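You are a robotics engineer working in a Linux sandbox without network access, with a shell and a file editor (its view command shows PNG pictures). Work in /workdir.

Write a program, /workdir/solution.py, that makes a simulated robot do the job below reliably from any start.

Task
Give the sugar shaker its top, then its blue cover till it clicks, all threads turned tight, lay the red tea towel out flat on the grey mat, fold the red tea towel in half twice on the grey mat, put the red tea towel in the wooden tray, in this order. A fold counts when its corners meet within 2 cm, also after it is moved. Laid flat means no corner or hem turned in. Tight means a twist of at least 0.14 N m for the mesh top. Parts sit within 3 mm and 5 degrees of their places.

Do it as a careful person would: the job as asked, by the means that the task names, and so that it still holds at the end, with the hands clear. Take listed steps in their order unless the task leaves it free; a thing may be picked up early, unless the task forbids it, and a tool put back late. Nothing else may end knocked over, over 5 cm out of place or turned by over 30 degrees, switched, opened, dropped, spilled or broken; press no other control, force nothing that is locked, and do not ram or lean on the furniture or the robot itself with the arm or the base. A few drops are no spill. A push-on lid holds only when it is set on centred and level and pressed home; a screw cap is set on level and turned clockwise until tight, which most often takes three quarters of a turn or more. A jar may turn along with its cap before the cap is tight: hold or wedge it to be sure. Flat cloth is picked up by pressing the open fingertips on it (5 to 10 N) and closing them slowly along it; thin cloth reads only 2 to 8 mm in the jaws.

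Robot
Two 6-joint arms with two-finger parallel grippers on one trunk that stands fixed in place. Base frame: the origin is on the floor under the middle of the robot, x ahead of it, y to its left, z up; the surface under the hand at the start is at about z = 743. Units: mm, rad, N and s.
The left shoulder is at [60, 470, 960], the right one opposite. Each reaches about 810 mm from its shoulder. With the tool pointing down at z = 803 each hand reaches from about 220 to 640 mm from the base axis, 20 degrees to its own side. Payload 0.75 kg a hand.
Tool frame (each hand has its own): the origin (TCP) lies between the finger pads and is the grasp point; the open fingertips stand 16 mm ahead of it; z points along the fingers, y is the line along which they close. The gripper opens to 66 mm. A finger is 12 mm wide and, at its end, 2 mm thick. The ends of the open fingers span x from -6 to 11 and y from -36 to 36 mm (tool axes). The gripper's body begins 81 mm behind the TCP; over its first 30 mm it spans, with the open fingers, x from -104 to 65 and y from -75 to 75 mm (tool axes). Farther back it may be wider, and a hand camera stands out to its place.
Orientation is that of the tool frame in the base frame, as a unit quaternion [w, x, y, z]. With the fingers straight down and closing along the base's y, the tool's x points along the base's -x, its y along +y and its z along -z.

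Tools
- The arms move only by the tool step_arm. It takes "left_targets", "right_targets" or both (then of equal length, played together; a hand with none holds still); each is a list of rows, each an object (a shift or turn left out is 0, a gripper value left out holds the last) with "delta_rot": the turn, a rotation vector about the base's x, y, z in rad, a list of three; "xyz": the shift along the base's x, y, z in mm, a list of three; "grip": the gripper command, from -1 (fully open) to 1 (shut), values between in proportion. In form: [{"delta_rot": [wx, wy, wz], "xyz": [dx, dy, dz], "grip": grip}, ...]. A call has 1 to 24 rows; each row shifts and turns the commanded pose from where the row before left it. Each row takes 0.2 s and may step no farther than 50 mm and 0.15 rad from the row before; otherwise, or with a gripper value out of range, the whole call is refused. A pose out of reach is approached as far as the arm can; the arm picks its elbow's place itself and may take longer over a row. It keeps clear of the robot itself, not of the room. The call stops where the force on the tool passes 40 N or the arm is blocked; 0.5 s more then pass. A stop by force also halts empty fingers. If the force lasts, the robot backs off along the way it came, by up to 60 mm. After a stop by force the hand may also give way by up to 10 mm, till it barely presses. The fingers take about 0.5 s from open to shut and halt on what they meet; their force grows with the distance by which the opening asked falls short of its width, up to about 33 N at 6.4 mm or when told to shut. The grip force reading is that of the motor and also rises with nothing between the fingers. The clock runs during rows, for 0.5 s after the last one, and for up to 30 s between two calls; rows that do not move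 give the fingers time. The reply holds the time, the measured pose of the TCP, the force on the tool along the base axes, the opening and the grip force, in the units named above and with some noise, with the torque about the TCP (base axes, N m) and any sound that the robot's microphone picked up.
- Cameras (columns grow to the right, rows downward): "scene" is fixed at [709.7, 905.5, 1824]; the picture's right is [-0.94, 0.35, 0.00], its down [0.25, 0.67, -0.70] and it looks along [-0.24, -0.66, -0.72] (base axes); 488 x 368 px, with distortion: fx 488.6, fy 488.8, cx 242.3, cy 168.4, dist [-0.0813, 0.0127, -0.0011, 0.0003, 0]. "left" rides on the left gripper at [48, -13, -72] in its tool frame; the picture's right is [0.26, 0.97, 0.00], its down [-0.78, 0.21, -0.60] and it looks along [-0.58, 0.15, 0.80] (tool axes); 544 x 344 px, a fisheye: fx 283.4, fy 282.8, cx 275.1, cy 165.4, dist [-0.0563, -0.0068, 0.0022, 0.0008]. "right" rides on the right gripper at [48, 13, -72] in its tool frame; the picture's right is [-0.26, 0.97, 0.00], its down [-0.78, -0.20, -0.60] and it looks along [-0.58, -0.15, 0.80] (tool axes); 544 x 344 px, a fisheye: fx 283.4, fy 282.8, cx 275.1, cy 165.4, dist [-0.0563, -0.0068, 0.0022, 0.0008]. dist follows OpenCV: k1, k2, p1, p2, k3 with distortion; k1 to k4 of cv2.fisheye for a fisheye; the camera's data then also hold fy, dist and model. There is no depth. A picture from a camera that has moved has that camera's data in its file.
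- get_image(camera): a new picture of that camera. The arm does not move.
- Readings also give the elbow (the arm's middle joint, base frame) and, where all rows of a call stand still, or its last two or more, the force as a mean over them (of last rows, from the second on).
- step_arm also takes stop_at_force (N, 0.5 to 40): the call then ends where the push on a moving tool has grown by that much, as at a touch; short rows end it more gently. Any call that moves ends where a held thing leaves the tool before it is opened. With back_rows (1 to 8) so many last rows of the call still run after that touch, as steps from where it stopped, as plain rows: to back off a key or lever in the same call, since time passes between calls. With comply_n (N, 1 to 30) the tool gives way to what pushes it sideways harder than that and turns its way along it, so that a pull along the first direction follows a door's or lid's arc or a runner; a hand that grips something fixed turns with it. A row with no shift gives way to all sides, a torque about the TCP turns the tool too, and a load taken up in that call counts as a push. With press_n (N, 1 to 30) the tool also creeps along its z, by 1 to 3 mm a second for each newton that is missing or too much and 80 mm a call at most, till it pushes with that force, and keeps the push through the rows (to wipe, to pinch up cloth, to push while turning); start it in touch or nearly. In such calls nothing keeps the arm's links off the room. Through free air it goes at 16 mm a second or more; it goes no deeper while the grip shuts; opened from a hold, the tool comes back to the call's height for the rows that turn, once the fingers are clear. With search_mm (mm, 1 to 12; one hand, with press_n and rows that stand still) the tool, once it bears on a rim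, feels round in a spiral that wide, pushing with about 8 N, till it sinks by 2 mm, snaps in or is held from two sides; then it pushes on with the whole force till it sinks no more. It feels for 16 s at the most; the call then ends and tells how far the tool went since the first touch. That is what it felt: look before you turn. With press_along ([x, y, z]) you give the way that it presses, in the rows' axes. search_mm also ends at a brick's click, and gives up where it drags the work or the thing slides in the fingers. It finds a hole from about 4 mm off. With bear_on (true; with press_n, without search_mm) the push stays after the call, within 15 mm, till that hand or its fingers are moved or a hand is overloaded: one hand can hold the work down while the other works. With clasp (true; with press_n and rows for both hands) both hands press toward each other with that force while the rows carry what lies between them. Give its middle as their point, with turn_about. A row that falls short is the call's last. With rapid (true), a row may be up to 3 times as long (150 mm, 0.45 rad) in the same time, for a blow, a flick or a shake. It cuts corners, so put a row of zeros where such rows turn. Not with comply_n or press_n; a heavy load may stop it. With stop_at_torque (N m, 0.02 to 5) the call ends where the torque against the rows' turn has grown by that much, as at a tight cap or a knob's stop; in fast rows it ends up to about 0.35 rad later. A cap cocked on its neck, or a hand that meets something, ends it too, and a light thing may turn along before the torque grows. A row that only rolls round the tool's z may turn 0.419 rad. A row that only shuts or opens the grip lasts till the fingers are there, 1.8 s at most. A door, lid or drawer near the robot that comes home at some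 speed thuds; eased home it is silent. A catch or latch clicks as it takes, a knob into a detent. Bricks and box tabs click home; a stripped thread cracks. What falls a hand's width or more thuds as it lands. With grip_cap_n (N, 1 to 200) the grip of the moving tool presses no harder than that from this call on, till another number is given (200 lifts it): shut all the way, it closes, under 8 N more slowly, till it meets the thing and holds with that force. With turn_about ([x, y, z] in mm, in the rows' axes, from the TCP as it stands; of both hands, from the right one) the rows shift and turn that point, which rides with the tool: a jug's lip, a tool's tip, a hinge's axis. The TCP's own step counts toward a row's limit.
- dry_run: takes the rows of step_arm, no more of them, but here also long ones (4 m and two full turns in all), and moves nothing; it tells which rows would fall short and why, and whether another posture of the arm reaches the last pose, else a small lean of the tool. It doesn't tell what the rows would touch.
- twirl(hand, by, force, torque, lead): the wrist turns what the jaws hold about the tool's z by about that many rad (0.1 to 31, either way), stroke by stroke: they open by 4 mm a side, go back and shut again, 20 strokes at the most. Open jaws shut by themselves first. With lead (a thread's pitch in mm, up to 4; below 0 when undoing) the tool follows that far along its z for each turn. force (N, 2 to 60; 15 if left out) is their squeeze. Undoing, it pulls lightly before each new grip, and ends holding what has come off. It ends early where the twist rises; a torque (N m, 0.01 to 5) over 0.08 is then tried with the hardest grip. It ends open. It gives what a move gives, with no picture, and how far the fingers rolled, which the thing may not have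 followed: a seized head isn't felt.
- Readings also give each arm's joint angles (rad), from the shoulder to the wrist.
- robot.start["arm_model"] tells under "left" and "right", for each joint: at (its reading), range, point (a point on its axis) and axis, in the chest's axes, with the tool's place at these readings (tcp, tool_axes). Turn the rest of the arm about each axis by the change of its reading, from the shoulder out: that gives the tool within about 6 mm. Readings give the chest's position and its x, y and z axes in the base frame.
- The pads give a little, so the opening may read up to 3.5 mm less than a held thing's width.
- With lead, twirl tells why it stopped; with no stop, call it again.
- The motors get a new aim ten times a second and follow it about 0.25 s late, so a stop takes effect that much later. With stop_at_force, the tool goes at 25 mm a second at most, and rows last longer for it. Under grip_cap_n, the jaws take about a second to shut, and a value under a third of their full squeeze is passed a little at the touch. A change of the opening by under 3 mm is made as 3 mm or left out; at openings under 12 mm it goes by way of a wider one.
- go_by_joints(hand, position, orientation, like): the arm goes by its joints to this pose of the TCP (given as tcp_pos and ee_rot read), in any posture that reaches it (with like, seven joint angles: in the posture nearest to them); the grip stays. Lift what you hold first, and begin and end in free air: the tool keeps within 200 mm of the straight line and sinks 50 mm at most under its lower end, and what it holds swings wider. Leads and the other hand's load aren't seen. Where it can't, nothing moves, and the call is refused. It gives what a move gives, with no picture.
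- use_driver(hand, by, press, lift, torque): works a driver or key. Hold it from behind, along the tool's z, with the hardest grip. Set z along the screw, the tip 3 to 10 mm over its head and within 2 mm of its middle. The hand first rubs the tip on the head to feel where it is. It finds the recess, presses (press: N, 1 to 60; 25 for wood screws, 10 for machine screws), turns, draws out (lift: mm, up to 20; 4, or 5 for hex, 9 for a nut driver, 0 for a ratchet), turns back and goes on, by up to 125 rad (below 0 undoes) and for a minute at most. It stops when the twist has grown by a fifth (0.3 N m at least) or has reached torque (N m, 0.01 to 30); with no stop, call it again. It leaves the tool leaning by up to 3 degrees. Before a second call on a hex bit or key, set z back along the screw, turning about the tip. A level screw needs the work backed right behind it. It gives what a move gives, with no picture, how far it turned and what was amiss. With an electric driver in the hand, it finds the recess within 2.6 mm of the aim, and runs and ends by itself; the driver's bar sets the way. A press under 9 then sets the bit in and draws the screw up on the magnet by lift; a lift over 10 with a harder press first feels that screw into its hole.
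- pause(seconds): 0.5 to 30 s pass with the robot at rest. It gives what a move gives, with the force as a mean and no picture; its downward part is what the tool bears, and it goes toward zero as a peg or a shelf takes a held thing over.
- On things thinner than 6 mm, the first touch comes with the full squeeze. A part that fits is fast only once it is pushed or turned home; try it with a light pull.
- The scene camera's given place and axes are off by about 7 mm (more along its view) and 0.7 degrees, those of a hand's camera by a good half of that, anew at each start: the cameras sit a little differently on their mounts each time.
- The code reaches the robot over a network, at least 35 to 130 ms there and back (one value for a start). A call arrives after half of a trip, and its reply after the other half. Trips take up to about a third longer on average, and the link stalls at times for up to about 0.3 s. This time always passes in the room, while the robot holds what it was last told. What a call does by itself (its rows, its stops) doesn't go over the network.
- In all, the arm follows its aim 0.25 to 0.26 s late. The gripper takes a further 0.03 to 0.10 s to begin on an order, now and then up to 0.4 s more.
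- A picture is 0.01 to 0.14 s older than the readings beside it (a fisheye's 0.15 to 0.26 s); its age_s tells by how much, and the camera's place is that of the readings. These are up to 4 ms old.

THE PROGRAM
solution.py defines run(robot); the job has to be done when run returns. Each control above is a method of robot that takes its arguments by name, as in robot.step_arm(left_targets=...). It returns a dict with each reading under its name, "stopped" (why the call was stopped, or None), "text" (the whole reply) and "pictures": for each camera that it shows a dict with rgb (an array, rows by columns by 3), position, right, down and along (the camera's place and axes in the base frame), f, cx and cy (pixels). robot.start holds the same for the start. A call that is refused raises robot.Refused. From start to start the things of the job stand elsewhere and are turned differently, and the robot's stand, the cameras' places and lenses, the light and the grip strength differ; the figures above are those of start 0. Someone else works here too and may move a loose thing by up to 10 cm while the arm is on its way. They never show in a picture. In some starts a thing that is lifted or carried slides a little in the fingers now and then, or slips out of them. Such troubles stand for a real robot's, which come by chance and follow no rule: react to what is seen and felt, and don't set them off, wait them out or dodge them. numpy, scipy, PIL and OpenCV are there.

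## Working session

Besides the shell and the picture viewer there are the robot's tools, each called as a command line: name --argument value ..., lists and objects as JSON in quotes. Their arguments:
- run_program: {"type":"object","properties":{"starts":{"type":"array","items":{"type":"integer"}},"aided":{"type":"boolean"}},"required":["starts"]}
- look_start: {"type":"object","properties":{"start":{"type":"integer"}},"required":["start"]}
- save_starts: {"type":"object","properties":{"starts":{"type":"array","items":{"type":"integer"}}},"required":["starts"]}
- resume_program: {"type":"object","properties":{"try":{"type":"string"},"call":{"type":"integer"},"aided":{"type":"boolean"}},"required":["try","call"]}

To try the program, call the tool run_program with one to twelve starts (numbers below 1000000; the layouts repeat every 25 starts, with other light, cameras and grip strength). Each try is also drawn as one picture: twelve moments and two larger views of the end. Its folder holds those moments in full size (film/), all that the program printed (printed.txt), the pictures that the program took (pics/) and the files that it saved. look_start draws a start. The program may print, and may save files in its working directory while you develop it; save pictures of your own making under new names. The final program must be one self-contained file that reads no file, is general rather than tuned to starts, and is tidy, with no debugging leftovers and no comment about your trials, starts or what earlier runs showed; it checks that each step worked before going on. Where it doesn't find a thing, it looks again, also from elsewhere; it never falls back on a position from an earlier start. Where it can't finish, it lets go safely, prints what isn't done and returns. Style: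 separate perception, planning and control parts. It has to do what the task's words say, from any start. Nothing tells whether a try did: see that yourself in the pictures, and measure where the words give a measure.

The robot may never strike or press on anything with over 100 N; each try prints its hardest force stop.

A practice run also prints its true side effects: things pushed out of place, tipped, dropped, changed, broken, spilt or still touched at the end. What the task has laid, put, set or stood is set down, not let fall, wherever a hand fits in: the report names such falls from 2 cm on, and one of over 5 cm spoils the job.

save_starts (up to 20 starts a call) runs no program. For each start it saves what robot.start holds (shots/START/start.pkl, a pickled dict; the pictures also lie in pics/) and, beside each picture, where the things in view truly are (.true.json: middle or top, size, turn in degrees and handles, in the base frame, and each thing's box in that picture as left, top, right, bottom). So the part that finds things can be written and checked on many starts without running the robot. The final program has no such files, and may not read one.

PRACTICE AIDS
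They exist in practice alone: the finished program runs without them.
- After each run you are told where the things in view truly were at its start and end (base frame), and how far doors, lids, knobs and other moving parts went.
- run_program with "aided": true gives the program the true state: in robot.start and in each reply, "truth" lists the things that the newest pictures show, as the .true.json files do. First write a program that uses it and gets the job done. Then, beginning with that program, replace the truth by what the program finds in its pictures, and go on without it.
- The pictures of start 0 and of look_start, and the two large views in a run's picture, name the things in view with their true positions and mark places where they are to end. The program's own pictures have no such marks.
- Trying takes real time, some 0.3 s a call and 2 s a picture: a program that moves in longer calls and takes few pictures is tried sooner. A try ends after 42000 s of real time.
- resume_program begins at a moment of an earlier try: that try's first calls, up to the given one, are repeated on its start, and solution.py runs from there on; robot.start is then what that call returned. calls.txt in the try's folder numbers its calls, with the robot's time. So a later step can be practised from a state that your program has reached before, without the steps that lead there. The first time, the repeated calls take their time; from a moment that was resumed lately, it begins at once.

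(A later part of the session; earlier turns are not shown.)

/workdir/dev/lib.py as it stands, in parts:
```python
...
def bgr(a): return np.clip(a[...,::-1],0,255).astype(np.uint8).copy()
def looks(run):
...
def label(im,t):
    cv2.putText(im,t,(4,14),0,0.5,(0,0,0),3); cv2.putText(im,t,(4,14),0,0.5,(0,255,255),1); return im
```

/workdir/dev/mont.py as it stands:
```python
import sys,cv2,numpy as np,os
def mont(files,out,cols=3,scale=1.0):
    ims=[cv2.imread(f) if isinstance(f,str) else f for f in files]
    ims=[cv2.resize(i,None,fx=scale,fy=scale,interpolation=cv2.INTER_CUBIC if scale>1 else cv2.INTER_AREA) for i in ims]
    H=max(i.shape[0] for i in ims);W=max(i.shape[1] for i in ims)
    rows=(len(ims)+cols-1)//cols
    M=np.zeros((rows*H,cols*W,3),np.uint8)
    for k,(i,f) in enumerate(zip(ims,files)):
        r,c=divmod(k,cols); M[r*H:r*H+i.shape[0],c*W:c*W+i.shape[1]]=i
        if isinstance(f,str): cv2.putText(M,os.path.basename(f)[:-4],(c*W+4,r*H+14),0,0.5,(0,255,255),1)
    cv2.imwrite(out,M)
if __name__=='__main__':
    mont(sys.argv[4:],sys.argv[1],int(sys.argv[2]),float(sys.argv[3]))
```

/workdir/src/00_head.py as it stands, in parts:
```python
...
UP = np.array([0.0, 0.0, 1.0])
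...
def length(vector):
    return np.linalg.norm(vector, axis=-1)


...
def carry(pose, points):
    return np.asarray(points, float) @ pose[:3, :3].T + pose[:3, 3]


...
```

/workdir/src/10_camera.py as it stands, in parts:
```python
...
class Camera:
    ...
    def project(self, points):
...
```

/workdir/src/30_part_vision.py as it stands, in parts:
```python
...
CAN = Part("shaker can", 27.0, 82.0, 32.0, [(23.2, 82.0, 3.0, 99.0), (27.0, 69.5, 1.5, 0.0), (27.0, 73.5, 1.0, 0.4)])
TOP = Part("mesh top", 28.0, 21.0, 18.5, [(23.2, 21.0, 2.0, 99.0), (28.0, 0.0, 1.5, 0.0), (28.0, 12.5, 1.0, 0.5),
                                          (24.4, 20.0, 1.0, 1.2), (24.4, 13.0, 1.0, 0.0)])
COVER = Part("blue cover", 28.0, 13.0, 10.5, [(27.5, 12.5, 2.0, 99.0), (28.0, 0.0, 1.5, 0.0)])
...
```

```bash
cd /workdir; cat src/70_spread.py; cat dev/harness.py dev/hooks.py
```

```text
# ======================================================================================
# Planning: handling cloth
# ======================================================================================

PINCH_OPENING = 44.0
PINCH_FORCE = 7.0
THINNEST_GRIP = 0.8


def holds_cloth(arm):
    return THINNEST_GRIP < arm.opening < 25.0


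def survey(rig):
    """Maps the towel on and round the mat with both hands' cameras."""
    centre = at_height(rig.calibration.mat, MAT_Z)
    goals = {}
    for hand in HANDS:
        pose, side = rig.arms[hand].pose, SIDE[hand]
        goals[hand] = [shifted(pose, UP * max(860 - pose[2, 3], 0)),
                       viewing_pose(rig, hand, centre + [-160, 215 * side, 270], centre + [-90, 20 * side, 0], -0.42 * side)]
    rig.move(goals, grip=OPEN, rest=3)
    return ClothMap([rig.look(hand) for hand in HANDS])


def pinch_pose(arm, point, closing):
    """Both fingertips on the table round a point, closing along a heading; None if out of reach."""
    azimuth = min(closing + np.pi / 2, closing - np.pi / 2, key=lambda angle: abs(wrap(angle - arm.bearing(point))))
    for lean in np.arange(0.0, 0.85, 0.05):
        pose = tip_pose(at_height(point, MAT_Z + 2), tool_pose(np.zeros(3), azimuth, lean))
        if arm.reaches(pose) and arm.reaches(shifted(pose, 60 * UP)):
            return pose
    return None


def pinch_near(cloth, arm, target, closings, margin=6.0):
    """The pinch nearest to the target that has both fingertips well on the cloth."""
    offsets = np.mgrid[-90:91:2, -90:91:2].reshape(2, -1).T
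    choices = []
    for closing in closings:
        pads = np.array(list(itertools.product((-PINCH_OPENING / 2, 0, PINCH_OPENING / 2), (-5, 5))))
        depth = cloth.depth(target[:2] + offsets[:, None] + pads @ turn(closing * UP)[:2, :2].T).min(1)
        cost = length(offsets) + 5 * np.clip(margin - depth, 0, None) + 1000 * (depth < 1)
        choices.append((cost.min(), target[:2] + offsets[cost.argmin()], closing))
    for cost, point, closing in sorted(choices, key=lambda choice: choice[0]):
        pose = pinch_pose(arm, point, closing) if cost < 1000 else None
        if pose is not None:
            return pose
    raise Failure("the towel offers no hold within reach")


def pinch(rig, hand, pose):
    """Presses the open fingertips on the cloth and closes them slowly along it."""
    arm, open_grip = rig.arms[hand], grip_for(PINCH_OPENING)
    rig.move({hand: shifted(pose, 60 * UP)}, grip=open_grip)
    rig.settle({hand: shifted(pose, 20 * UP)}, tolerance=2.5, speed=120.0)
    rig.move({hand: pose}, speed=60.0)
    rig.hold_still([hand], [None] * 4, press_n=PINCH_FORCE)
    rig.hold_still([hand], [None, *np.linspace(open_grip, SHUT, 5)[1:], SHUT], press_n=PINCH_FORCE)
    if not holds_cloth(arm):
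        raise Failure("the fingers closed beside the towel")


def carry_cloth(rig, goals, holding, speed=170.0, **options):
    """A move that fails if one of the holding hands loses the towel."""
    reply = rig.move(goals, speed=speed, **options)
    if not all(holds_cloth(rig.arms[hand]) for hand in holding):
        raise Failure("the towel slipped out of the fingers")
    if reply["stopped"]:
        rig.move({hand: goal[-1] if isinstance(goal, list) else goal for hand, goal in goals.items()}, speed=speed)


def let_go(rig, hands, opening=PINCH_OPENING):
    rig.hold_still(hands, [grip_for(opening)])
    rig.move({hand: rig.arms[hand].leaned(rig.arms[hand].tip + 70 * UP, rig.arms[hand].pose) for hand in hands},
             speed=120.0)


# ======================================================================================
# Planning: spreading the towel
# ======================================================================================

HANG_POINT = np.array([390.0, 0.0, 1310.0])
CATCH_INSET = 20.0


def side_by_side(x, y, z, span, lean):
    return {hand: facing(hand, [x, y + SIDE[hand] * span / 2, z], lean) for hand in HANDS}


def through(*stations):
    return {hand: [station[hand] for station in stations] for hand in stations[0]}


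def catch_lowest_corner(rig, holder):
    """Takes the hanging towel's lowest corner edge-on with the free hand; gives its distance from the grip."""
    catcher = other(holder)
    eyes, guesses, widths = [], [], []

    def turns(share):
        return np.radians(10 + 85 * share), np.radians(80 + 40 * share)

    def towel_frame(share):
        return frame(HANG_POINT, turn(-SIDE[holder] * turns(share)[0] * UP))

    def catching(share, tip, setback, lean):
        pose = facing(catcher, carry(towel_frame(share), tip), lean, turns(share)[1])
        return shifted(pose, -setback * unit(at_height(pose[:3, 2], 0)))

    def sight(share, tip, setback, lean):
        carry_cloth(rig, {holder: facing(holder, HANG_POINT, 1.4, turns(share)[0]),
                          catcher: catching(share, tip + 20 * UP, setback, lean)}, [holder], rest=4)
        camera, to_towel = rig.look(catcher, hide_arms=False), inverse(towel_frame(share))
        found = lowest_tip(camera, at_height(carry(towel_frame(share), tip), HANG_POINT[2]))
        if found is None:
            return tip
        eyes.append(carry(to_towel, camera.position))
        guesses.append(carry(to_towel, found[0]))
        widths.append(found[1] / length(found[0] - camera.position))
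        return meeting_point(eyes, guesses)

    rig.hold_still([catcher], [OPEN])
    tip = np.array([0.0, 0.0, -400.0])
    for share in (0.9, 0.5, 0.1):
        tip = sight(share, tip, 170.0, 1.1)
    if len(eyes) < 2:
        raise Failure("the hanging towel's lowest corner was not seen")
    sheet = sheet_heading([heading(tip - eye) for eye in eyes], np.array(widths) * length(tip - np.array(eyes)))
    share = min(np.linspace(0, 1, 21), key=lambda share: abs(np.sin(SIDE[holder] * sum(turns(share)) - sheet)))
    for _ in range(2):
        tip = sight(share, tip, 90.0, 1.3)
        rig.settle({catcher: catching(share, tip + CATCH_INSET * UP, -14.0, 1.3)}, tolerance=4.0, speed=120.0)
        rig.hold_still([catcher], [SHUT])
        if holds_cloth(rig.arms[catcher]):
            return length(tip)
        rig.hold_still([catcher], [OPEN])
    raise Failure("the hanging towel's lowest corner was missed")


def hand_over(rig, holder, span):
    """Leaves the towel to the other hand, which hangs it up."""
    taker, x = other(holder), HANG_POINT[0]
    carry_cloth(rig, side_by_side(x, 0.0, 1120.0, 0.7 * span, 1.0), [taker])
    rig.hold_still([holder], [OPEN])
    carry_cloth(rig, {holder: facing(holder, [x, SIDE[holder] * 280, 1100], 0.9)}, [taker])
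    carry_cloth(rig, {taker: facing(taker, HANG_POINT, 1.4),
                      holder: facing(holder, [x, SIDE[holder] * 280, 1000], 1.0)}, [taker])


def lay_diagonal(rig, span):
    """Stretches the towel between opposite corners and draws it onto the mat, so that all corners show."""
    x, y = rig.calibration.mat[:2]
    carry_cloth(rig, through(side_by_side(HANG_POINT[0], 0.0, 1100.0, 0.7 * span, 1.2),
                             side_by_side(x, y / 2, 1060.0, span, 1.1),
                             side_by_side(x + 110, y, 1000.0, span, 1.0), side_by_side(x + 80, y, 915.0, span, 0.9),
                             side_by_side(x - 90, y, 780.0, span, 0.7), side_by_side(x - 120, y, 760.0, span, 0.7)), HANDS)
    let_go(rig, HANDS, 30.0)


def open_out(rig, place):
    """Picks the heap up, changes hands at its lowest corners and lays it down half open."""
    holder = min(HANDS, key=lambda hand: rig.arms[hand].distance(place))
    arm = rig.arms[holder]
    retire(rig, [other(holder)])
    heap = ClothMap([look_down(rig, holder, place, 260.0, swing) for swing in (-0.4, 0.4)])
    if heap.area < 5000:
        raise Failure("the towel is not where it was seen")
    end = heap.outline[np.argmax(length(heap.outline - heap.centre))]
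    pinch(rig, holder, pinch_near(heap, arm, end, np.radians(np.arange(0, 180, 15)), 10.0))
    carry_cloth(rig, {holder: [arm.leaned(arm.tip + 130 * UP, arm.pose),
                               facing(holder, at_height((arm.tip + HANG_POINT) / 2, 1150.0), 1.0, 1.2),
                               facing(holder, HANG_POINT, 1.4)]}, [holder], grip=SHUT)
    for count in range(4):
        span = catch_lowest_corner(rig, holder)
        if count > 0 and span > TOWEL_SIZE[1]:
            return lay_diagonal(rig, min(span - 10, length(TOWEL_SIZE) - 2 * CATCH_INSET - 12))
        hand_over(rig, holder, span)
        holder = other(holder)
    raise Failure("no two opposite corners of the towel were caught")


def take_hem(rig, cloth, start, end, inward):
    """Pinches both ends of a hem, each after a close look."""
    ends = dict(zip(HANDS, (start, end) if start[1] > end[1] else (end, start)))
    for hand in HANDS:
        close = ClothMap([look_down(rig, hand, ends[hand], 150.0)])
        pinch(rig, hand, pinch_near(close, rig.arms[hand], ends[hand] + 6 * inward, [heading(end - start)]))


def lay_flat(rig, inward):
    """Lifts the towel by the hem that both hands hold and draws it out over the mat, the same side up."""
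    arms, mat = rig.arms, mat_frame(rig.calibration.mat)
    hem = arms["left"].tip - arms["right"].tip
    spin = turn(wrap(heading(mat[:3, 1]) - heading(hem)) * UP)
    axes = {hand: spin @ arms[hand].pose[:3, :3] for hand in HANDS}
    body = np.sign(spin @ at_height(inward, 0) @ mat[:3, 0])
    finish = -20 - body * (TOWEL_SIZE[0] / 2 - 12)

    def station(way, height):
        return {hand: arms[hand].leaned(carry(mat, [finish + body * way, SIDE[hand] * length(hem) / 2, height]),
                                        axes[hand]) for hand in HANDS}

    lifted = {hand: arms[hand].leaned(arms[hand].tip + 60 * UP, arms[hand].pose) for hand in HANDS}
    carry_cloth(rig, through(lifted, station(170, 220), station(220, 330)), HANDS, grip=SHUT, rest=3)
    carry_cloth(rig, through(station(260, 260), station(230, 195), station(40, 25), station(0, 7)), HANDS)
    let_go(rig, HANDS)


def find_towel(rig):
    """Where the towel lies, roughly."""
    retire(rig, HANDS)
    cloth = ClothMap([rig.look("scene")], MAT_Z + 15)
    if cloth.area < 8000:
        raise Failure("the red towel was not found")
    return cloth.centre


def lies_flat(cloth):
    corners, gap = cloth.rectangle()
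    sides = np.sort(length(corners - np.roll(corners, 1, 0)))[[0, 2]]
    return gap < 14 and np.all(np.abs(sides - TOWEL_SIZE) < 14)


def spread_step(rig, cloth):
    for start, end, inward in cloth.long_hems()[:1] if cloth is not None and cloth.area > 40000 else []:
        take_hem(rig, cloth, start, end, inward)
        return lay_flat(rig, inward)
    return open_out(rig, find_towel(rig))

# ---------------------------------------------------------------- development harness
import pickle, time, traceback, os, sys
np.set_printoptions(precision=1, suppress=True, linewidth=200)
LOOKS = []
LOGF = open('log.txt', 'w')
STATE = {'truth': None, 'calls': 0, 't': 0.0}
def print(*a): note('>> PRINT', *a)
def note(*a):
    LOGF.write(' '.join(map(str, (f"[{STATE['calls']} {STATE['t']:.0f}s]", *a))) + '\n'); LOGF.flush()
def thing(name):
    return [t for t in STATE['truth'] if t['name'] == name][0]
def brief():
    out = []
    for t in STATE['truth'] or []:
        if t['name'] == 'red tea towel':
            out.append(f"towel own {np.array(t['own_corners']).astype(int).tolist()} top {t['top_z']} open {t['lies_open']}")
        elif t['name'] in ('shaker can', 'mesh top', 'blue cover'):
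            out.append(f"{t['name'].split()[1]} {np.array(t['centre']).astype(int).tolist()} y{t['yaw']:.0f} t{t['tilt']}")
    return ' | '.join(out)
class Spy:
    def __init__(self, robot):
        self._r = robot; self.start = robot.start; self.Refused = robot.Refused
        STATE['truth'] = robot.start.get('truth')
    def __getattr__(self, name):
        f = getattr(self._r, name)
        def call(**kw):
            t0 = time.time()
            r = f(**kw)
            STATE['calls'] += 1; STATE['t'] = r.get('time_s', STATE['t'])
            if r.get('truth'):
                old = {t['name']: t for t in STATE['truth'] or []}; old.update({t['name']: t for t in r['truth']}); STATE['truth'] = list(old.values())
            if name != 'get_image':
                extra = [l for l in r['text'].split('\n') if not l.startswith(('time_s', 'left_', 'right_', 'chest', 'left joints', 'right joints'))]
                opts = {k: v for k, v in kw.items() if not k.endswith('targets')}
                hands = [h for h in HANDS if h + '_targets' in kw or kw.get('hand') == h or name == 'pause']
                note('   .', name, opts or '', [len(kw[k]) for k in kw if k.endswith('targets')], f'{time.time()-t0:.1f}s', *[f"{h[0]} p{r[h+'_tcp_pos']} F{r[h+'_wrist_force']} M{r[h+'_moment']} w{r[h+'_grip_width']} g{r[h+'_grasp_force']}" for h in hands if h+'_tcp_pos' in r], *extra, r['stopped'] and 'STOP:' + r['stopped'] or '')
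            return r
        return call
def caller():
    f = sys._getframe(2)
    while f.f_code.co_name.startswith('<') or f.f_code.co_name in ('look_down',): f = f.f_back
    return f.f_code.co_name
_look = Rig.look
def _logged_look(self, name, **kw):
    c = _look(self, name, **kw)
    d = copy.copy(c).__dict__.copy(); d['rgb'] = c.rgb.astype(np.uint8); d['clear'] = c.clear > 0.5
    LOOKS.append(dict(name=name, cam=d, truth=STATE['truth'], call=STATE['calls'], tag=STATE.get('tag') or caller(), mat=self.calibration.mat.copy(),
                      poses={h: a.pose for h, a in self.arms.items()}, opening={h: a.opening for h, a in self.arms.items()}))
    note('look', len(LOOKS) - 1, name, LOOKS[-1]['tag'], brief())
    return c
Rig.look = _logged_look
def snap(rig, tag, *names):
    STATE['tag'] = tag
    out = [rig.look(n) for n in names]
    STATE['tag'] = ''
    return out
def save_cal(rig):
    c = rig.calibration
    pickle.dump(dict(start={k: v for k, v in rig.robot.start.items() if k != 'pictures'} | {'pictures': {k: dict(v) for k, v in rig.robot.start['pictures'].items()}},
                     offsets=c.offsets, mounts=c.mounts, mat=c.mat), open('cal.pkl', 'wb'))
    note('cal', c.mat, c.offsets['left'] * 1000, c.offsets['right'] * 1000, c.mounts['left'][:3], c.mounts['right'][:3])
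def resumed(robot, folder):
    d = pickle.load(open(f'/workdir/runs/{folder}/cal.pkl', 'rb'))
    robot.start = d['start']; rig = Rig(robot); c = rig.calibration
    c.offsets, c.mounts, c.mat = d['offsets'], d['mounts'], d['mat']
    rig.pause()
    for a in rig.arms.values():
        _, axes, points = a.chain.links(a.joints)
        a.lead = np.clip(-np.array([0.008, 0.0125, 0.009, 0, 0.02, 0]) * np.r_[np.cross(axes[:3], points[4] - points[:3]) @ a.force / 1000, axes[3:] @ a.moment], -0.025, 0.025)
    save_cal(rig)
    return rig
def run(robot):
    try:
        experiment(Spy(robot))
    except BaseException as e:
        note(traceback.format_exc()); sys.stdout.write('EXC ' + repr(e)[:200] + '\n')
    finally:
        pickle.dump(LOOKS, open('looks.pkl', 'wb'))
def variant():
    import re
    return int(re.search(r'start(\d+)', os.getcwd()).group(1))
RIG = []
def to_cal(points):
    m = thing('grey mat'); true = frame(m['top'], turn(np.radians(m['yaw'] + 90) * UP))
    return carry(mat_frame(RIG[-1].calibration.mat) @ inverse(true), points)
_init = Rig.__init__
def _kept(self, robot): _init(self, robot); RIG.append(self)
Rig.__init__ = _kept
def corners():
    return to_cal(np.array(thing('red tea towel')['own_corners'], float))
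def hook(name, after=None):
    f = globals()[name]
    def g(*a, **k):
        try:
            r = f(*a, **k)
        except Failure as e:
            note('<', name, 'FAILED', e); raise
        note('<', name, after(r, *a) if after else '')
        return r
    globals()[name] = g
def grips(rig):
    return ' '.join(f"{h[0]}:w{a.opening} tip{a.tip.round(1)}" for h, a in rig.arms.items() if a.opening < 30)
hook('pinch', lambda r, rig, hand, pose: f"{hand} aim {carry(pose, TIP)} lean {np.arccos(-pose[2,2]):.2f} {grips(rig)}")
def _caught(r, rig, holder):
    if STATE['truth']: rig.look('scene'); return f"span {r:.0f} {grips(rig)} d {[length(corners() - a.tip).round().tolist() for a in rig.arms.values()]}"
    return f"span {r:.0f} {grips(rig)}"
hook('catch_lowest_corner', _caught)
hook('sheet_heading', lambda r, h, w: f"{np.degrees(r):.0f} from {np.degrees(h)} {w}")
hook('lay_diagonal'); hook('lay_flat')
def safe(rig):
    rig.hold_still(HANDS, [OPEN]); retire(rig, HANDS)
def flatten(rig, tries=6):
    cloth = None
    for k in range(tries):
        try:
            spread_step(rig, cloth)
        except Failure as e:
            note('FAIL', e); safe(rig)
        cloth = survey(rig)
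        if cloth.area > 3000:
            c, gap = cloth.rectangle(); note('SURVEY', cloth.area, length(c - np.roll(c, 1, 0))[:2], round(gap, 1), 'hems', len(cloth.long_hems()), brief().split('towel')[-1])
            if lies_flat(cloth): return cloth
def run_number():
    import re
    return int(re.search(r'/(\d+)_[^/]*$', os.getcwd()).group(1))
def tell(rig, tag, *cams):
    snap(rig, tag, *(cams or ('scene',)))
    t = thing('red tea towel')
    note('>>', tag, corners().astype(int).tolist(), 'top', t['top_z'], 'open', t['lies_open'], ' '.join(f"{h[0]}:w{a.opening} tip{a.tip.round(1)}" for h, a in rig.arms.items()))
def named_corners():
    c = corners(); m = c.mean(0)
    return {(f, h): int(np.argmax((c - m)[:, 0] * (1 if f == 'far' else -1) + (c - m)[:, 1] * SIDE[h])) for f in ('far', 'near') for h in HANDS}
def slide_grip(rig, shifts, start, end, count, **options):
    rows = {h: [{"xyz": (np.asarray(s, float) / count + [0, 0, 1e-3]).tolist(), "grip": grip_for(o)} for o in np.linspace(start, end, count + 1)[1:]] for h, s in shifts.items()}
    for h in rows: rows[h] += [{"xyz": [0.0, 0.0, 0.0]}] * 2
    return rig.send(rows, **options)
V = open('/workdir/dev/variant').read().split()
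def pinch2(rig, poses, shifts, opening, force=7.0):
    g = grip_for(opening)
    rig.move({h: shifted(p, 60 * UP) for h, p in poses.items()}, grip=g)
    rig.settle({h: shifted(p, 15 * UP) for h, p in poses.items()}, tolerance=2.5, speed=120.0)
    rig.move(poses, speed=60.0)
    rig.hold_still(list(poses), [None] * 3, press_n=force)
    slide_grip(rig, shifts, opening, 0, 10, press_n=force)
    note('closed', [(rig.arms[h].opening, rig.reply[h + '_grasp_force']) for h in poses])
    rig.hold_still(list(poses), [grip_for(8.0), SHUT, None])
    note('capped', [(rig.arms[h].opening, rig.reply[h + '_grasp_force']) for h in poses])
    tell(rig, 'pinched', *poses)
def spread4():
    c = corners(); return max(length(a - b) for a in c for b in c).round(1)
def pairs():
    c = corners(); return (c[0] - c[1]).round().tolist(), (c[3] - c[2]).round().tolist()
def finger_pose(point, axes, opening):
    s = -np.sign(axes[2, 1]) or 1.0
    return frame(np.asarray(point, float) - axes[:3, :3] @ (TIP + [0, s * opening / 2, 0]), axes[:3, :3])
def cs(): return corners().astype(int).tolist()
```

```bash
cd /workdir; cat dev/x4.py dev/f3.py dev/g5.py dev/g4.py; echo ----; cat dev/g.sh dev/sg.sh dev/last.sh dev/sh2.py dev/z.py dev/tops.py dev/lib.py dev/p4.py; ls runs
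```

```text
def experiment(robot):
    rig = Rig(robot); calibrate(rig); save_cal(rig)
    cloth = flatten(rig, 4)
    print('flat' if cloth is not None else 'not flat')
def experiment(robot):
    rig = resumed(robot, '009_start1'); note('variant', V)
    tell(rig, 'start'); c = corners(); n = named_corners()
    X, Y = np.eye(3)[:2]; arms = rig.arms
    op = float(V[0]); poses = {}
    for h in HANDS:
        far, near = c[n['far', h]], c[n['near', h]]; way = unit(at_height(far - near, 0))
        poses[h] = pinch_pose(arms[h], far - 140 * way - SIDE[h] * 13 * Y, heading(way))
    pinch2(rig, poses, {h: np.zeros(3) for h in HANDS}, op)
    a = {h: arms[h].tip for h in HANDS}; ax = {h: arms[h].pose[:3, :3] for h in HANDS}
    def st(x, z, tilt=0.0):
        return {h: tip_pose([x, a[h][1], MAT_Z + z], turn(-Y * tilt) @ ax[h]) for h in HANDS}
    x0 = np.mean([a[h][0] for h in HANDS])
    rig.move(through(st(x0, 60), st(x0 + 20, 160), st(x0 + 60, 160)), speed=120.0, rest=3); tell(rig, 'top', 'scene', 'left', 'right')
    rig.move(through(st(500, 120), st(440, 90), st(390, 50, 0.2), st(340, 18, 0.4)), speed=100.0)
    rig.settle(st(320, 8, 0.4), speed=80.0, tolerance=3.0); tell(rig, 'placed', 'left', 'right')
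    rig.hold_still(HANDS, [grip_for(14)]); tell(rig, 'opened', 'left', 'right')
    rig.move({h: shifted(arms[h].pose, 70 * UP - 25 * X) for h in HANDS}, speed=80.0, rest=2); tell(rig, 'lifted', 'left', 'right')
    survey(rig); tell(rig, 'end'); c = corners(); note('>> GAPS', [(c[n['far', h]] - c[n['near', h]]).round() for h in HANDS])
def experiment(robot):
    rig = resumed(robot, '009_start1'); note('variant', V)
    tell(rig, 'start'); c = corners()
    X, Y = np.eye(3)[:2]; arms = rig.arms; h = 'right'; arm = arms[h]
    op, force, inset, lift = map(float, V[:4])
    le, ri = c[c[:, 1] > c[:, 1].mean()].mean(0), c[c[:, 1] < c[:, 1].mean()].mean(0); way = unit(at_height(le - ri, 0))
    mid = (le + ri) / 2
    pose = shifted(pinch_pose(arm, mid - inset * X, heading(way)), 2 * UP)
    watch = viewing_pose(rig, 'left', np.array([330, 250, 900.]), np.array([330, -60, 830.]), -1.6)
    rig.move({'left': watch, h: shifted(pose, 40 * UP)}, grip=grip_for(op))
    rig.settle({h: shifted(pose, 12 * UP)}, tolerance=2.0, speed=120.0); tell(rig, 'ridge', h)
    rig.move({h: pose}, speed=60.0)
    rig.hold_still([h], [None] * 2, press_n=force); z0 = arm.tip[2]
    slide_grip(rig, {h: np.zeros(3)}, op, 0, 10, press_n=force); w = arm.opening
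    rig.hold_still([h], [grip_for(w + 4), SHUT, None]); note('closed', w, arm.opening, rig.reply[h + '_grasp_force'])
    tell(rig, 'ridge', h); note('>> pairs', pairs())
    a = arm.tip; ax = arm.pose[:3, :3]
    def st(x, z):
        return {h: arm.leaned([x, mid[1], z0 + z], frame(a, ax))}
    if lift:
        rig.move(st(a[0], lift), speed=60.0, rest=2); tell(rig, 'ridge', h); note('>> pairs', pairs())
    rig.hold_still([h], [grip_for(46)]); tell(rig, 'ridge', h); note('>> pairs', pairs())
    xm = mid[0] - 68
    rig.settle(through(st(xm, max(lift, 8)), st(xm, 5)), speed=60.0); tell(rig, 'ridge', h)
    rig.hold_still([h], [SHUT, None]); note('closed', arm.opening, rig.reply[h + '_grasp_force']); tell(rig, 'ridge', h); note('>> pairs', pairs())
    rig.move(st(xm, 220), speed=120.0, rest=2); tell(rig, 'top', 'left'); note('>> spread', spread4())
    ax = turn(np.pi / 2 * UP) @ arm.pose[:3, :3]; y = -60.0
    def st(x, z, tilt=0.0):
        return {h: arm.leaned([x, y, MAT_Z + z], frame(a, turn(Y * tilt) @ ax))}
    rig.move(through(st(215, 220), st(215, 90), st(350, 60, 0.3), st(440, 50, 0.4), st(480, 25, 0.5)), speed=130.0)
    rig.settle(st(490, 10, 0.5), speed=80.0, tolerance=4.0)
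    p = arm.pose; low = carry(p, TIP + [0, -np.sign(p[2, 1]) * arm.opening / 2, 0])
    q = finger_pose(low, p, 24.0)
    rig.move({h: q}, grip=grip_for(24), speed=40.0, rest=2)
    rig.move({h: [shifted(q, 30 * X + 5 * UP), shifted(q, 20 * X + 80 * UP)]}, speed=80.0, rest=2); tell(rig, 'placed', 'right'); note('>> spread', spread4())
def experiment(robot):
    rig = resumed(robot, '009_start1'); note('variant', V)
    X, Y = np.eye(3)[:2]; arms = rig.arms; h = 'right'; arm = arms[h]
    a = arm.tip; ax = turn(np.pi / 2 * UP) @ arm.pose[:3, :3]
    y = -60.0
    def st(x, z, tilt=0.0):
        return {h: arm.leaned([x, y, MAT_Z + z], frame(a, turn(Y * tilt) @ ax))}
    watch = viewing_pose(rig, 'left', np.array([330, 250, 900.]), np.array([330, y, 830.]), -1.6)
    rig.move({'left': watch})
    rig.move(st(215, 230), speed=120.0, rest=3); tell(rig, 'lay', 'left', 'scene')
    rig.move(st(215, 60), speed=120.0, rest=3); tell(rig, 'lay', 'left', 'scene')
    rig.move(st(350, 60, 0.3), speed=80.0); tell(rig, 'lay', 'left')
    rig.move(st(420, 50, 0.4), speed=80.0); tell(rig, 'lay', 'left')
    rig.move(st(480, 30, 0.5), speed=80.0); tell(rig, 'lay', 'left')
    rig.settle(st(510, 10, 0.5), speed=80.0, tolerance=3.0); tell(rig, 'placed', 'left', 'right'); note('>> spread', spread4())
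    p = arm.pose; low = carry(p, TIP + [0, -np.sign(p[2, 1]) * arm.opening / 2, 0])
    q = finger_pose(low, p, 24.0)
    rig.move({h: q}, grip=grip_for(24), speed=40.0, rest=2)
    rig.move({h: [shifted(q, 30 * X + 5 * UP), shifted(q, 20 * X + 80 * UP)]}, speed=80.0, rest=2); tell(rig, 'placed', 'left', 'right')
    survey(rig); tell(rig, 'end'); note('>> spread', spread4())
----
#!/bin/bash
# g.sh run pattern
cd /workdir; grep -E "${2:->>|closed|capped|Error|STOP|reach|FAIL}" runs/$1/log.txt | sed 's/np.float64//g; s/array//g; s/\.0\b//g' | cut -c1-${3:-260}
#!/bin/bash
cd /workdir/dev; R=${1:-$(ls ../runs | tail -1)}; date; ./g.sh $R "${2:->>|step_arm|twirl|STOP|Error|held}" 600 | sed "s/'foot_top_z'/z/g; s/'centre'/c/g; s/'//g; s/, {c: .712.*l:w66 tcp[^r]*/ /; s/   . step_arm//" | cut -c1-${3:-230}
#!/bin/bash
# last.sh tags [cols scale]
date; cd /workdir/dev; R=$(ls ../runs | tail -1); echo $R; ./g.sh $R; python3 sh2.py ${2:-4} ${3:-0.7} $R:$1
from lib import *
# sh2.py cols scale run:idx,idx ... 
ims=[]
for a in sys.argv[3:]:
    run,sel=a.split(':'); L=looks(run); idx=[]
    for t in sel.split(','):
        if t.lstrip('-').isdigit(): idx.append(int(t)%len(L))
        elif '..' in t: idx+=list(range(int(t.split('..')[0]),min(int(t.split('..')[1])+1,len(L))))
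        else: idx+=[i for i,l in enumerate(L) if l['tag']==t]
    for i in idx:
        l=L[i]; im=bgr(l['cam'].rgb)
        if 'corners' in l:
            for k,u in enumerate(l['cam'].project(l['corners'])):
                if abs(u).max()<2000: cv2.circle(im,tuple(u.round().astype(int)),2,(0,255,0),-1); cv2.putText(im,str(k),tuple(u.round().astype(int)+3),0,0.4,(0,255,0),1)
        ims.append(label(im,f"{run[-7:]} {i} {l['name']} {l['tag']} {l['opening'].get(l['name'],'')}"))
mont(ims,'/workdir/view/a.png',int(sys.argv[1]),float(sys.argv[2]))
from lib import *
# z.py cols  run:idx:x0,y0,w,h:scale | run:idx:top:x0,x1,y0,y1:z
ims=[]
for a in sys.argv[2:]:
    p=a.split(':'); L=looks(p[0]); l=L[int(p[1])]
    if p[2]=='top':
        g=Grid(list(map(float,p[3].split(','))),0.6); im=bgr(g.view(l['cam'],float(p[4]))[0])
        for k,u in enumerate(g.cell(l['corners']) if 'corners' in l else []): cv2.circle(im,tuple(u.round().astype(int)),3,(0,255,0),-1); cv2.putText(im,str(k),tuple(u.round().astype(int)+3),0,0.5,(0,255,0),1)
    else:
        x,y,w,h=map(int,p[2].split(',')); im=cv2.resize(bgr(l['cam'].rgb*1.3)[y:y+h,x:x+w],None,fx=float(p[3]),fy=float(p[3]),interpolation=cv2.INTER_CUBIC)
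    ims.append(label(im,a))
mont(ims,'/workdir/view/a.png',int(sys.argv[1]),1.0)
from lib import *
# tops.py cols mm_per_px run:k,k  (k-th survey)
def top(L,i,step):
    m=L[i]['mat']; g=Grid((m[0]-210,m[0]+190,m[1]-270,m[1]+270),step)
    a,va=g.view(L[i]['cam'],746); b,vb=g.view(L[i+1]['cam'],746)
    w=((g.xy[...,1]>m[1])&va)|~vb; im=bgr(np.where(w[...,None],a,b)*1.15)
    if 'corners' in L[i]:
        for k,u in enumerate(g.cell(L[i]['corners'])): cv2.circle(im,tuple(u.round().astype(int)),2,(0,255,0),-1); cv2.putText(im,str(k),tuple(u.round().astype(int)+3),0,0.45,(0,255,0),1)
    return im
if __name__=='__main__':
  ims=[]
  for a in sys.argv[3:]:
    pat,_,sel=a.partition(':')
    for p in sorted(glob.glob('/workdir/runs/'+pat+'*'),key=lambda p:int(p.split('start')[-1])):
        run=p.split('/')[-1]; L=looks(run); idx=[i for i,l in enumerate(L) if l['tag']=='survey' and l['name']=='left']
        for k in (map(int,sel.split(',')) if sel else range(len(idx))):
            if -len(idx)<=k<len(idx): ims.append(label(top(L,idx[k],float(sys.argv[2])),f'{run} s{k}'))
  mont(ims,'/workdir/view/a.png',int(sys.argv[1]),1.0)
import glob,os
_src=''.join(open(f).read() for f in sorted(glob.glob('/workdir/src/[0-8]*.py')))
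exec(compile(_src,'lib','exec'))
import pickle,json,time,sys
from mont import mont
np.set_printoptions(precision=2,suppress=True,linewidth=200)
def bgr(a): return np.clip(a[...,::-1],0,255).astype(np.uint8).copy()
def looks(run):
    L=pickle.load(open(f'/workdir/runs/{run}/looks.pkl','rb'))
    for l in L:
        c=Camera.__new__(Camera); c.__dict__.update(l['cam']); c.rgb=c.rgb.astype(np.float32); c.clear=c.clear.astype(np.float32); l['cam']=c
        l['T']={t['name']:t for t in l['truth'] or []}
        if 'red tea towel' in l['T'] and 'grey mat' in l['T']:
            m=l['T']['grey mat']; true=frame(m['top'],turn(np.radians(m['yaw']+90)*UP)); l['to_cal']=mat_frame(l['mat'])@inverse(true)
            l['corners']=carry(l['to_cal'],np.array(l['T']['red tea towel']['own_corners']))
    return L
def label(im,t):
    cv2.putText(im,t,(4,14),0,0.5,(0,0,0),3); cv2.putText(im,t,(4,14),0,0.5,(0,255,255),1); return im
from lib import *
np.set_printoptions(precision=2)
for s in range(40):
    st=pickle.load(open(f'/workdir/shots/{s}/start.pkl','rb')); T={t['name']:t for t in json.load(open(f'/workdir/shots/{s}/pics/000_scene.true.json'))['things']}
    cam=Camera(st['pictures']['scene']); o=[]; w=table_white(cam)+20; v=PartView(cam,COVER)
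    for n in (COVER.name,TOP.name):
        if n not in T: o.append('missing'); continue
        b=T[n]['box']; o.append(f"{v.blueness[(b[1]+b[3])//2-2,(b[0]+b[2])//2]:.2f}")
    m=cam.project(np.array([T['grey mat']['top']])+[80,0,0]); c=np.array([*T[TOP.name]['centre'][:2],740]); r=spot_part([cam],TOP,TABLE_AREA,740.); d=length(r-c)
    cc=np.array([*T[CAN.name]['centre'][:2],740]); r2=spot_part([cam],CAN,TABLE_AREA,740.)
    print(s,*o,f"mat {sample(v.blueness,m)[0]:.2f} table {np.log(w[2]/w[0]):.2f}",'top',np.argmax(d<40), 'can by top',np.argmax(length(r-cc)<130),'by can',np.argmax(length(r2-cc)<130),end=' || ' if s%2==0 else '\n')
003_start0
004_start0
004_start1
004_start2
005_start12
005_start13
005_start3
005_start4
005_start5
005_start6
006_start0
006_start2
007_start0
007_start1
007_start2
007_start3
007_start4
007_start5
008_start0
008_start1
008_start2
008_start3
008_start4
008_start5
008_start6
008_start7
009_start0
009_start1
009_start2
009_start3
009_start4
009_start5
009_start6
009_start7
010_start1
011_start1
012_start1
013_start1
014_start1
015_start1
016_start1
017_start1
018_start1
019_start1
020_start1
021_start1
022_start1
023_start1
023_start2
023_start3
024_start1
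025_start1
025_start2
026_start1
027_start1
028_start1
028_start13
029_start1
030_start1
031_start1
032_start0
032_start13
032_start19
033_start0
033_start13
033_start19
```

```bash
cd /workdir/dev; ./g.sh 033_start13 '>>|STOP|look|Error|Fail' 210 | cut -c1-210 | head -90
```

```text
[27 31s] look 0 scene search_targets can [654, -432, 781] y-89 t0 | top [772, -417, 750] y-102 t0 | cover [660, 257, 746] y-61 t0 | towel own [[440, 265, 742], [474, 177, 741], [546, 192, 770], [562, 393, 741]]
[29 36s] look 1 right find_part can [654, -432, 781] y-89 t0 | top [772, -417, 750] y-102 t0 | cover [660, 257, 746] y-61 t0 | towel own [[440, 265, 742], [474, 177, 741], [546, 192, 770], [562, 393, 741]] top 
[31 38s] look 2 right find_part can [654, -432, 781] y-89 t0 | top [772, -417, 750] y-102 t0 | cover [660, 257, 746] y-61 t0 | towel own [[440, 265, 742], [474, 177, 741], [546, 192, 770], [562, 393, 741]] top 
[31 38s] >> fit find_part shaker can 0.60 err [-0.9 -1.2 -2. ] moved [ 2.5  0.  -2. ] tilt [0. 0.]
[34 42s] look 3 right pick_part can [654, -432, 781] y-89 t0 | top [772, -417, 750] y-102 t0 | cover [660, 257, 746] y-61 t0 | towel own [[440, 265, 742], [474, 177, 741], [546, 192, 770], [562, 393, 741]] top 
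[34 42s] >> fit measure_part shaker can 0.72 err [ 2.6 -0.9 -1.5] moved [ 3.5  0.3 -1.5] tilt [0. 0.]
[37 46s] look 4 right pick_part can [654, -432, 781] y-89 t0 | top [772, -417, 750] y-102 t0 | cover [660, 257, 746] y-61 t0 | towel own [[440, 265, 742], [474, 177, 741], [546, 192, 770], [562, 393, 741]] top 
[37 46s] >> fit measure_part shaker can 0.59 err [ -3.4 -10.4   0. ] moved [-6.  -9.5  0. ] tilt [0. 0.]
[43 52s]    . step_arm  [24] 2.0s r p[646.8, -439.9, 843.2] F[2.1, 0.4, -0.7] M[0.03, 0.04, -0.03] w0 g21.5 stopped in row 1 (right hand): the held thing left the tool; the commanded pose is now the measured on
[43 52s] >> PRINT Setback: the shaker can is not in the fingers
[47 58s] look 5 right find_part can [654, -444, 781] y-93 t0 | top [772, -417, 750] y-102 t0 | cover [660, 257, 746] y-61 t0 | towel own [[440, 265, 742], [474, 177, 741], [546, 192, 770], [562, 393, 741]] top 
[49 60s] look 6 right find_part can [654, -444, 781] y-93 t0 | top [772, -417, 750] y-102 t0 | cover [660, 257, 746] y-61 t0 | towel own [[440, 265, 742], [474, 177, 741], [546, 192, 770], [562, 393, 741]] top 
[49 60s] >> fit find_part shaker can 0.66 err [-0.5 -1.7 -3.3] moved [ 1.3 -1.5 -3.3] tilt [0. 0.]
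[49 60s] >> fit find_part shaker can 0.42 err [-147.8 -165.7    0.5] moved [-2.  -0.5  0.5] tilt [0. 0.]
[49 60s] >> fit find_part shaker can 0.35 err [66.3 20.6 -1.6] moved [ 2.1 -0.2 -1.6] tilt [0. 0.]
[49 60s] >> fit find_part shaker can 0.35 err [-109.5 -166.4    0.3] moved [ 0.3 -1.2  0.3] tilt [0. 0.]
[52 65s] look 7 right pick_part can [654, -444, 781] y-93 t0 | top [772, -417, 750] y-102 t0 | cover [660, 257, 746] y-61 t0 | towel own [[440, 265, 742], [474, 177, 741], [546, 192, 770], [562, 393, 741]] top 
[52 65s] >> fit measure_part shaker can 0.64 err [-0.7 -2.2 -0.4] moved [-0.2 -0.5 -0.4] tilt [0. 0.]
[55 68s] look 8 right pick_part can [654, -444, 781] y-93 t0 | top [772, -417, 750] y-102 t0 | cover [660, 257, 746] y-61 t0 | towel own [[440, 265, 742], [474, 177, 741], [546, 192, 770], [562, 393, 741]] top 
[55 68s] >> fit measure_part shaker can 0.56 err [ -6.5 -11.5   0. ] moved [-5.8 -9.3  0. ] tilt [0. 0.]
[62 80s] look 9 right seat_in_hand can [376, 1, 804] y-81 t2 | top [772, -417, 750] y-102 t0 | cover [660, 257, 746] y-61 t0 | towel own [[440, 265, 742], [474, 177, 741], [546, 192, 770], [562, 393, 741]] top 
[62 80s] >> fit measure_part shaker can 0.14 err [-2.   2.9 14.2] moved [2.2 4.  0.2] tilt [4.3 1.7]
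[62 80s] >> PRINT Setback: the shaker can is not where it was
[70 95s] look 10 right find_part can [379, 6, 784] y-81 t0 | top [772, -417, 750] y-102 t0 | cover [660, 257, 746] y-61 t0 | towel own [[440, 265, 742], [474, 177, 741], [546, 192, 770], [562, 393, 741]] top 80
[72 98s] look 11 right find_part can [379, 6, 784] y-81 t0 | top [772, -417, 750] y-102 t0 | cover [660, 257, 746] y-61 t0 | towel own [[440, 265, 742], [474, 177, 741], [546, 192, 770], [562, 393, 741]] top 80
[72 98s] >> fit find_part shaker can 0.42 err [ 120.3 -620.2   -2.7] moved [0.2 0.5 0.3] tilt [0. 0.]
[72 98s] >> fit find_part shaker can 0.36 err [ 333.3 -429.    -4. ] moved [ 3.2 -0.3 -1. ] tilt [0. 0.]
[72 98s] >> fit find_part shaker can 0.34 err [ 156.1 -620.9   -2.7] moved [ 0.  -0.2  0.3] tilt [0. 0.]
[75 102s] look 12 right pick_part can [379, 6, 784] y-81 t0 | top [772, -417, 750] y-102 t0 | cover [660, 257, 746] y-61 t0 | towel own [[440, 265, 742], [474, 177, 741], [546, 192, 770], [562, 393, 741]] top 8
[75 102s] >> fit measure_part shaker can 0.00 err [ 125.5 -607.5   -3.1] moved [ 5.2 12.7 -0.1] tilt [0. 0.]
[75 102s] >> PRINT Setback: the shaker can is not where it was
[78 105s] look 13 right find_part can [379, 6, 784] y-81 t0 | top [772, -417, 750] y-102 t0 | cover [660, 257, 746] y-61 t0 | towel own [[440, 265, 742], [474, 177, 741], [546, 192, 770], [562, 393, 741]] top 8
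[80 107s] look 14 right find_part can [379, 6, 784] y-81 t0 | top [772, -417, 750] y-102 t0 | cover [660, 257, 746] y-61 t0 | towel own [[440, 265, 742], [474, 177, 741], [546, 192, 770], [562, 393, 741]] top 8
[80 107s] >> fit find_part shaker can 0.38 err [ 106.3 -443.9   -1.8] moved [2.  1.3 1.2] tilt [0. 0.]
[80 107s] >> fit find_part shaker can 0.36 err [  54.3 -454.2   -3.7] moved [-2.   0.  -0.7] tilt [0. 0.]
[80 107s] >> fit find_part shaker can 0.35 err [  20.5 -453.1   -4.6] moved [ 0.2  1.1 -1.6] tilt [0. 0.]
[80 107s] >> fit find_part shaker can 0.66 err [ 287.8 -476.4    1.5] moved [9.5 1.8 4.5] tilt [0. 0.]
[83 112s] look 15 right pick_part can [379, 6, 784] y-81 t0 | top [772, -417, 750] y-102 t0 | cover [660, 257, 746] y-61 t0 | towel own [[440, 265, 742], [474, 177, 741], [546, 192, 770], [562, 393, 741]] top 8
[83 112s] >> fit measure_part shaker can 0.16 err [ 285.5 -467.4   -4.7] moved [-2.3  9.  -1.7] tilt [0. 0.]
[83 112s] >> PRINT Setback: the shaker can is not where it was
    foot = at_height(measure_part(rig, [rig.look(hand)], part, foot)[:3, 3], foot[2])
    raise Failure(f"the {part.name} is not where it was")
<run_path>.Failure: the shaker can is not where it was
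```

```bash
cd /workdir/dev; cat > pv.py <<'EOF'
from lib import *
# pv.py cols scale run:idx:part ...   crops with true rims (green)
P=dict(can=CAN,top=TOP,cover=COVER)
def truefoot(l,part):
    t=l['T'][part.name]; return carry(l['to_cal'],np.array([*t['centre'][:2],t['foot_top_z'][0]]))
def draw(l,part,foot,S,rims=True,half=None):
    c=l['cam']; mid=c.project(foot+part.height/2*UP); d=length(foot+part.height/2*UP-c.position); h=half or int(max(70,c.focal[0]*62/d))
    x0,y0=(mid-h).astype(int); M=np.array([[S,0,-S*x0],[0,S,-S*y0]],float); S2=400/(2*h); M=np.array([[S2,0,-S2*x0],[0,S2,-S2*y0]],float)
    im=cv2.warpAffine(bgr(c.rgb*1.15),M,(400,400),flags=cv2.INTER_CUBIC)
    if rims:
        for r,z,w,s in part.rims:
            a=np.linspace(0,2*np.pi,40,endpoint=False); pts=foot+np.stack([r*np.cos(a),r*np.sin(a),z+0*a],1)
            for u in (c.project(pts)-[x0,y0])*S2: cv2.circle(im,tuple(u.round().astype(int)),1,(0,255,0),-1)
    return im
if __name__=='__main__':
    ims=[]
    for a in sys.argv[3:]:
        run,sel,part=a.split(':'); L=looks(run)
        for i in map(int,sel.split(',')):
            ims.append(label(draw(L[i],P[part],truefoot(L[i],P[part]),1,sys.argv[2]=='1'),f"{run[-7:]} {i} {L[i]['tag']}"))
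    mont(ims,'/workdir/view/a.png',int(sys.argv[1]),1.0)
EOF
python3 pv.py 4 0 033_start13:1,3,4,9:can 033_start0:1,3,4,5:can
```

```text
(no output)
```

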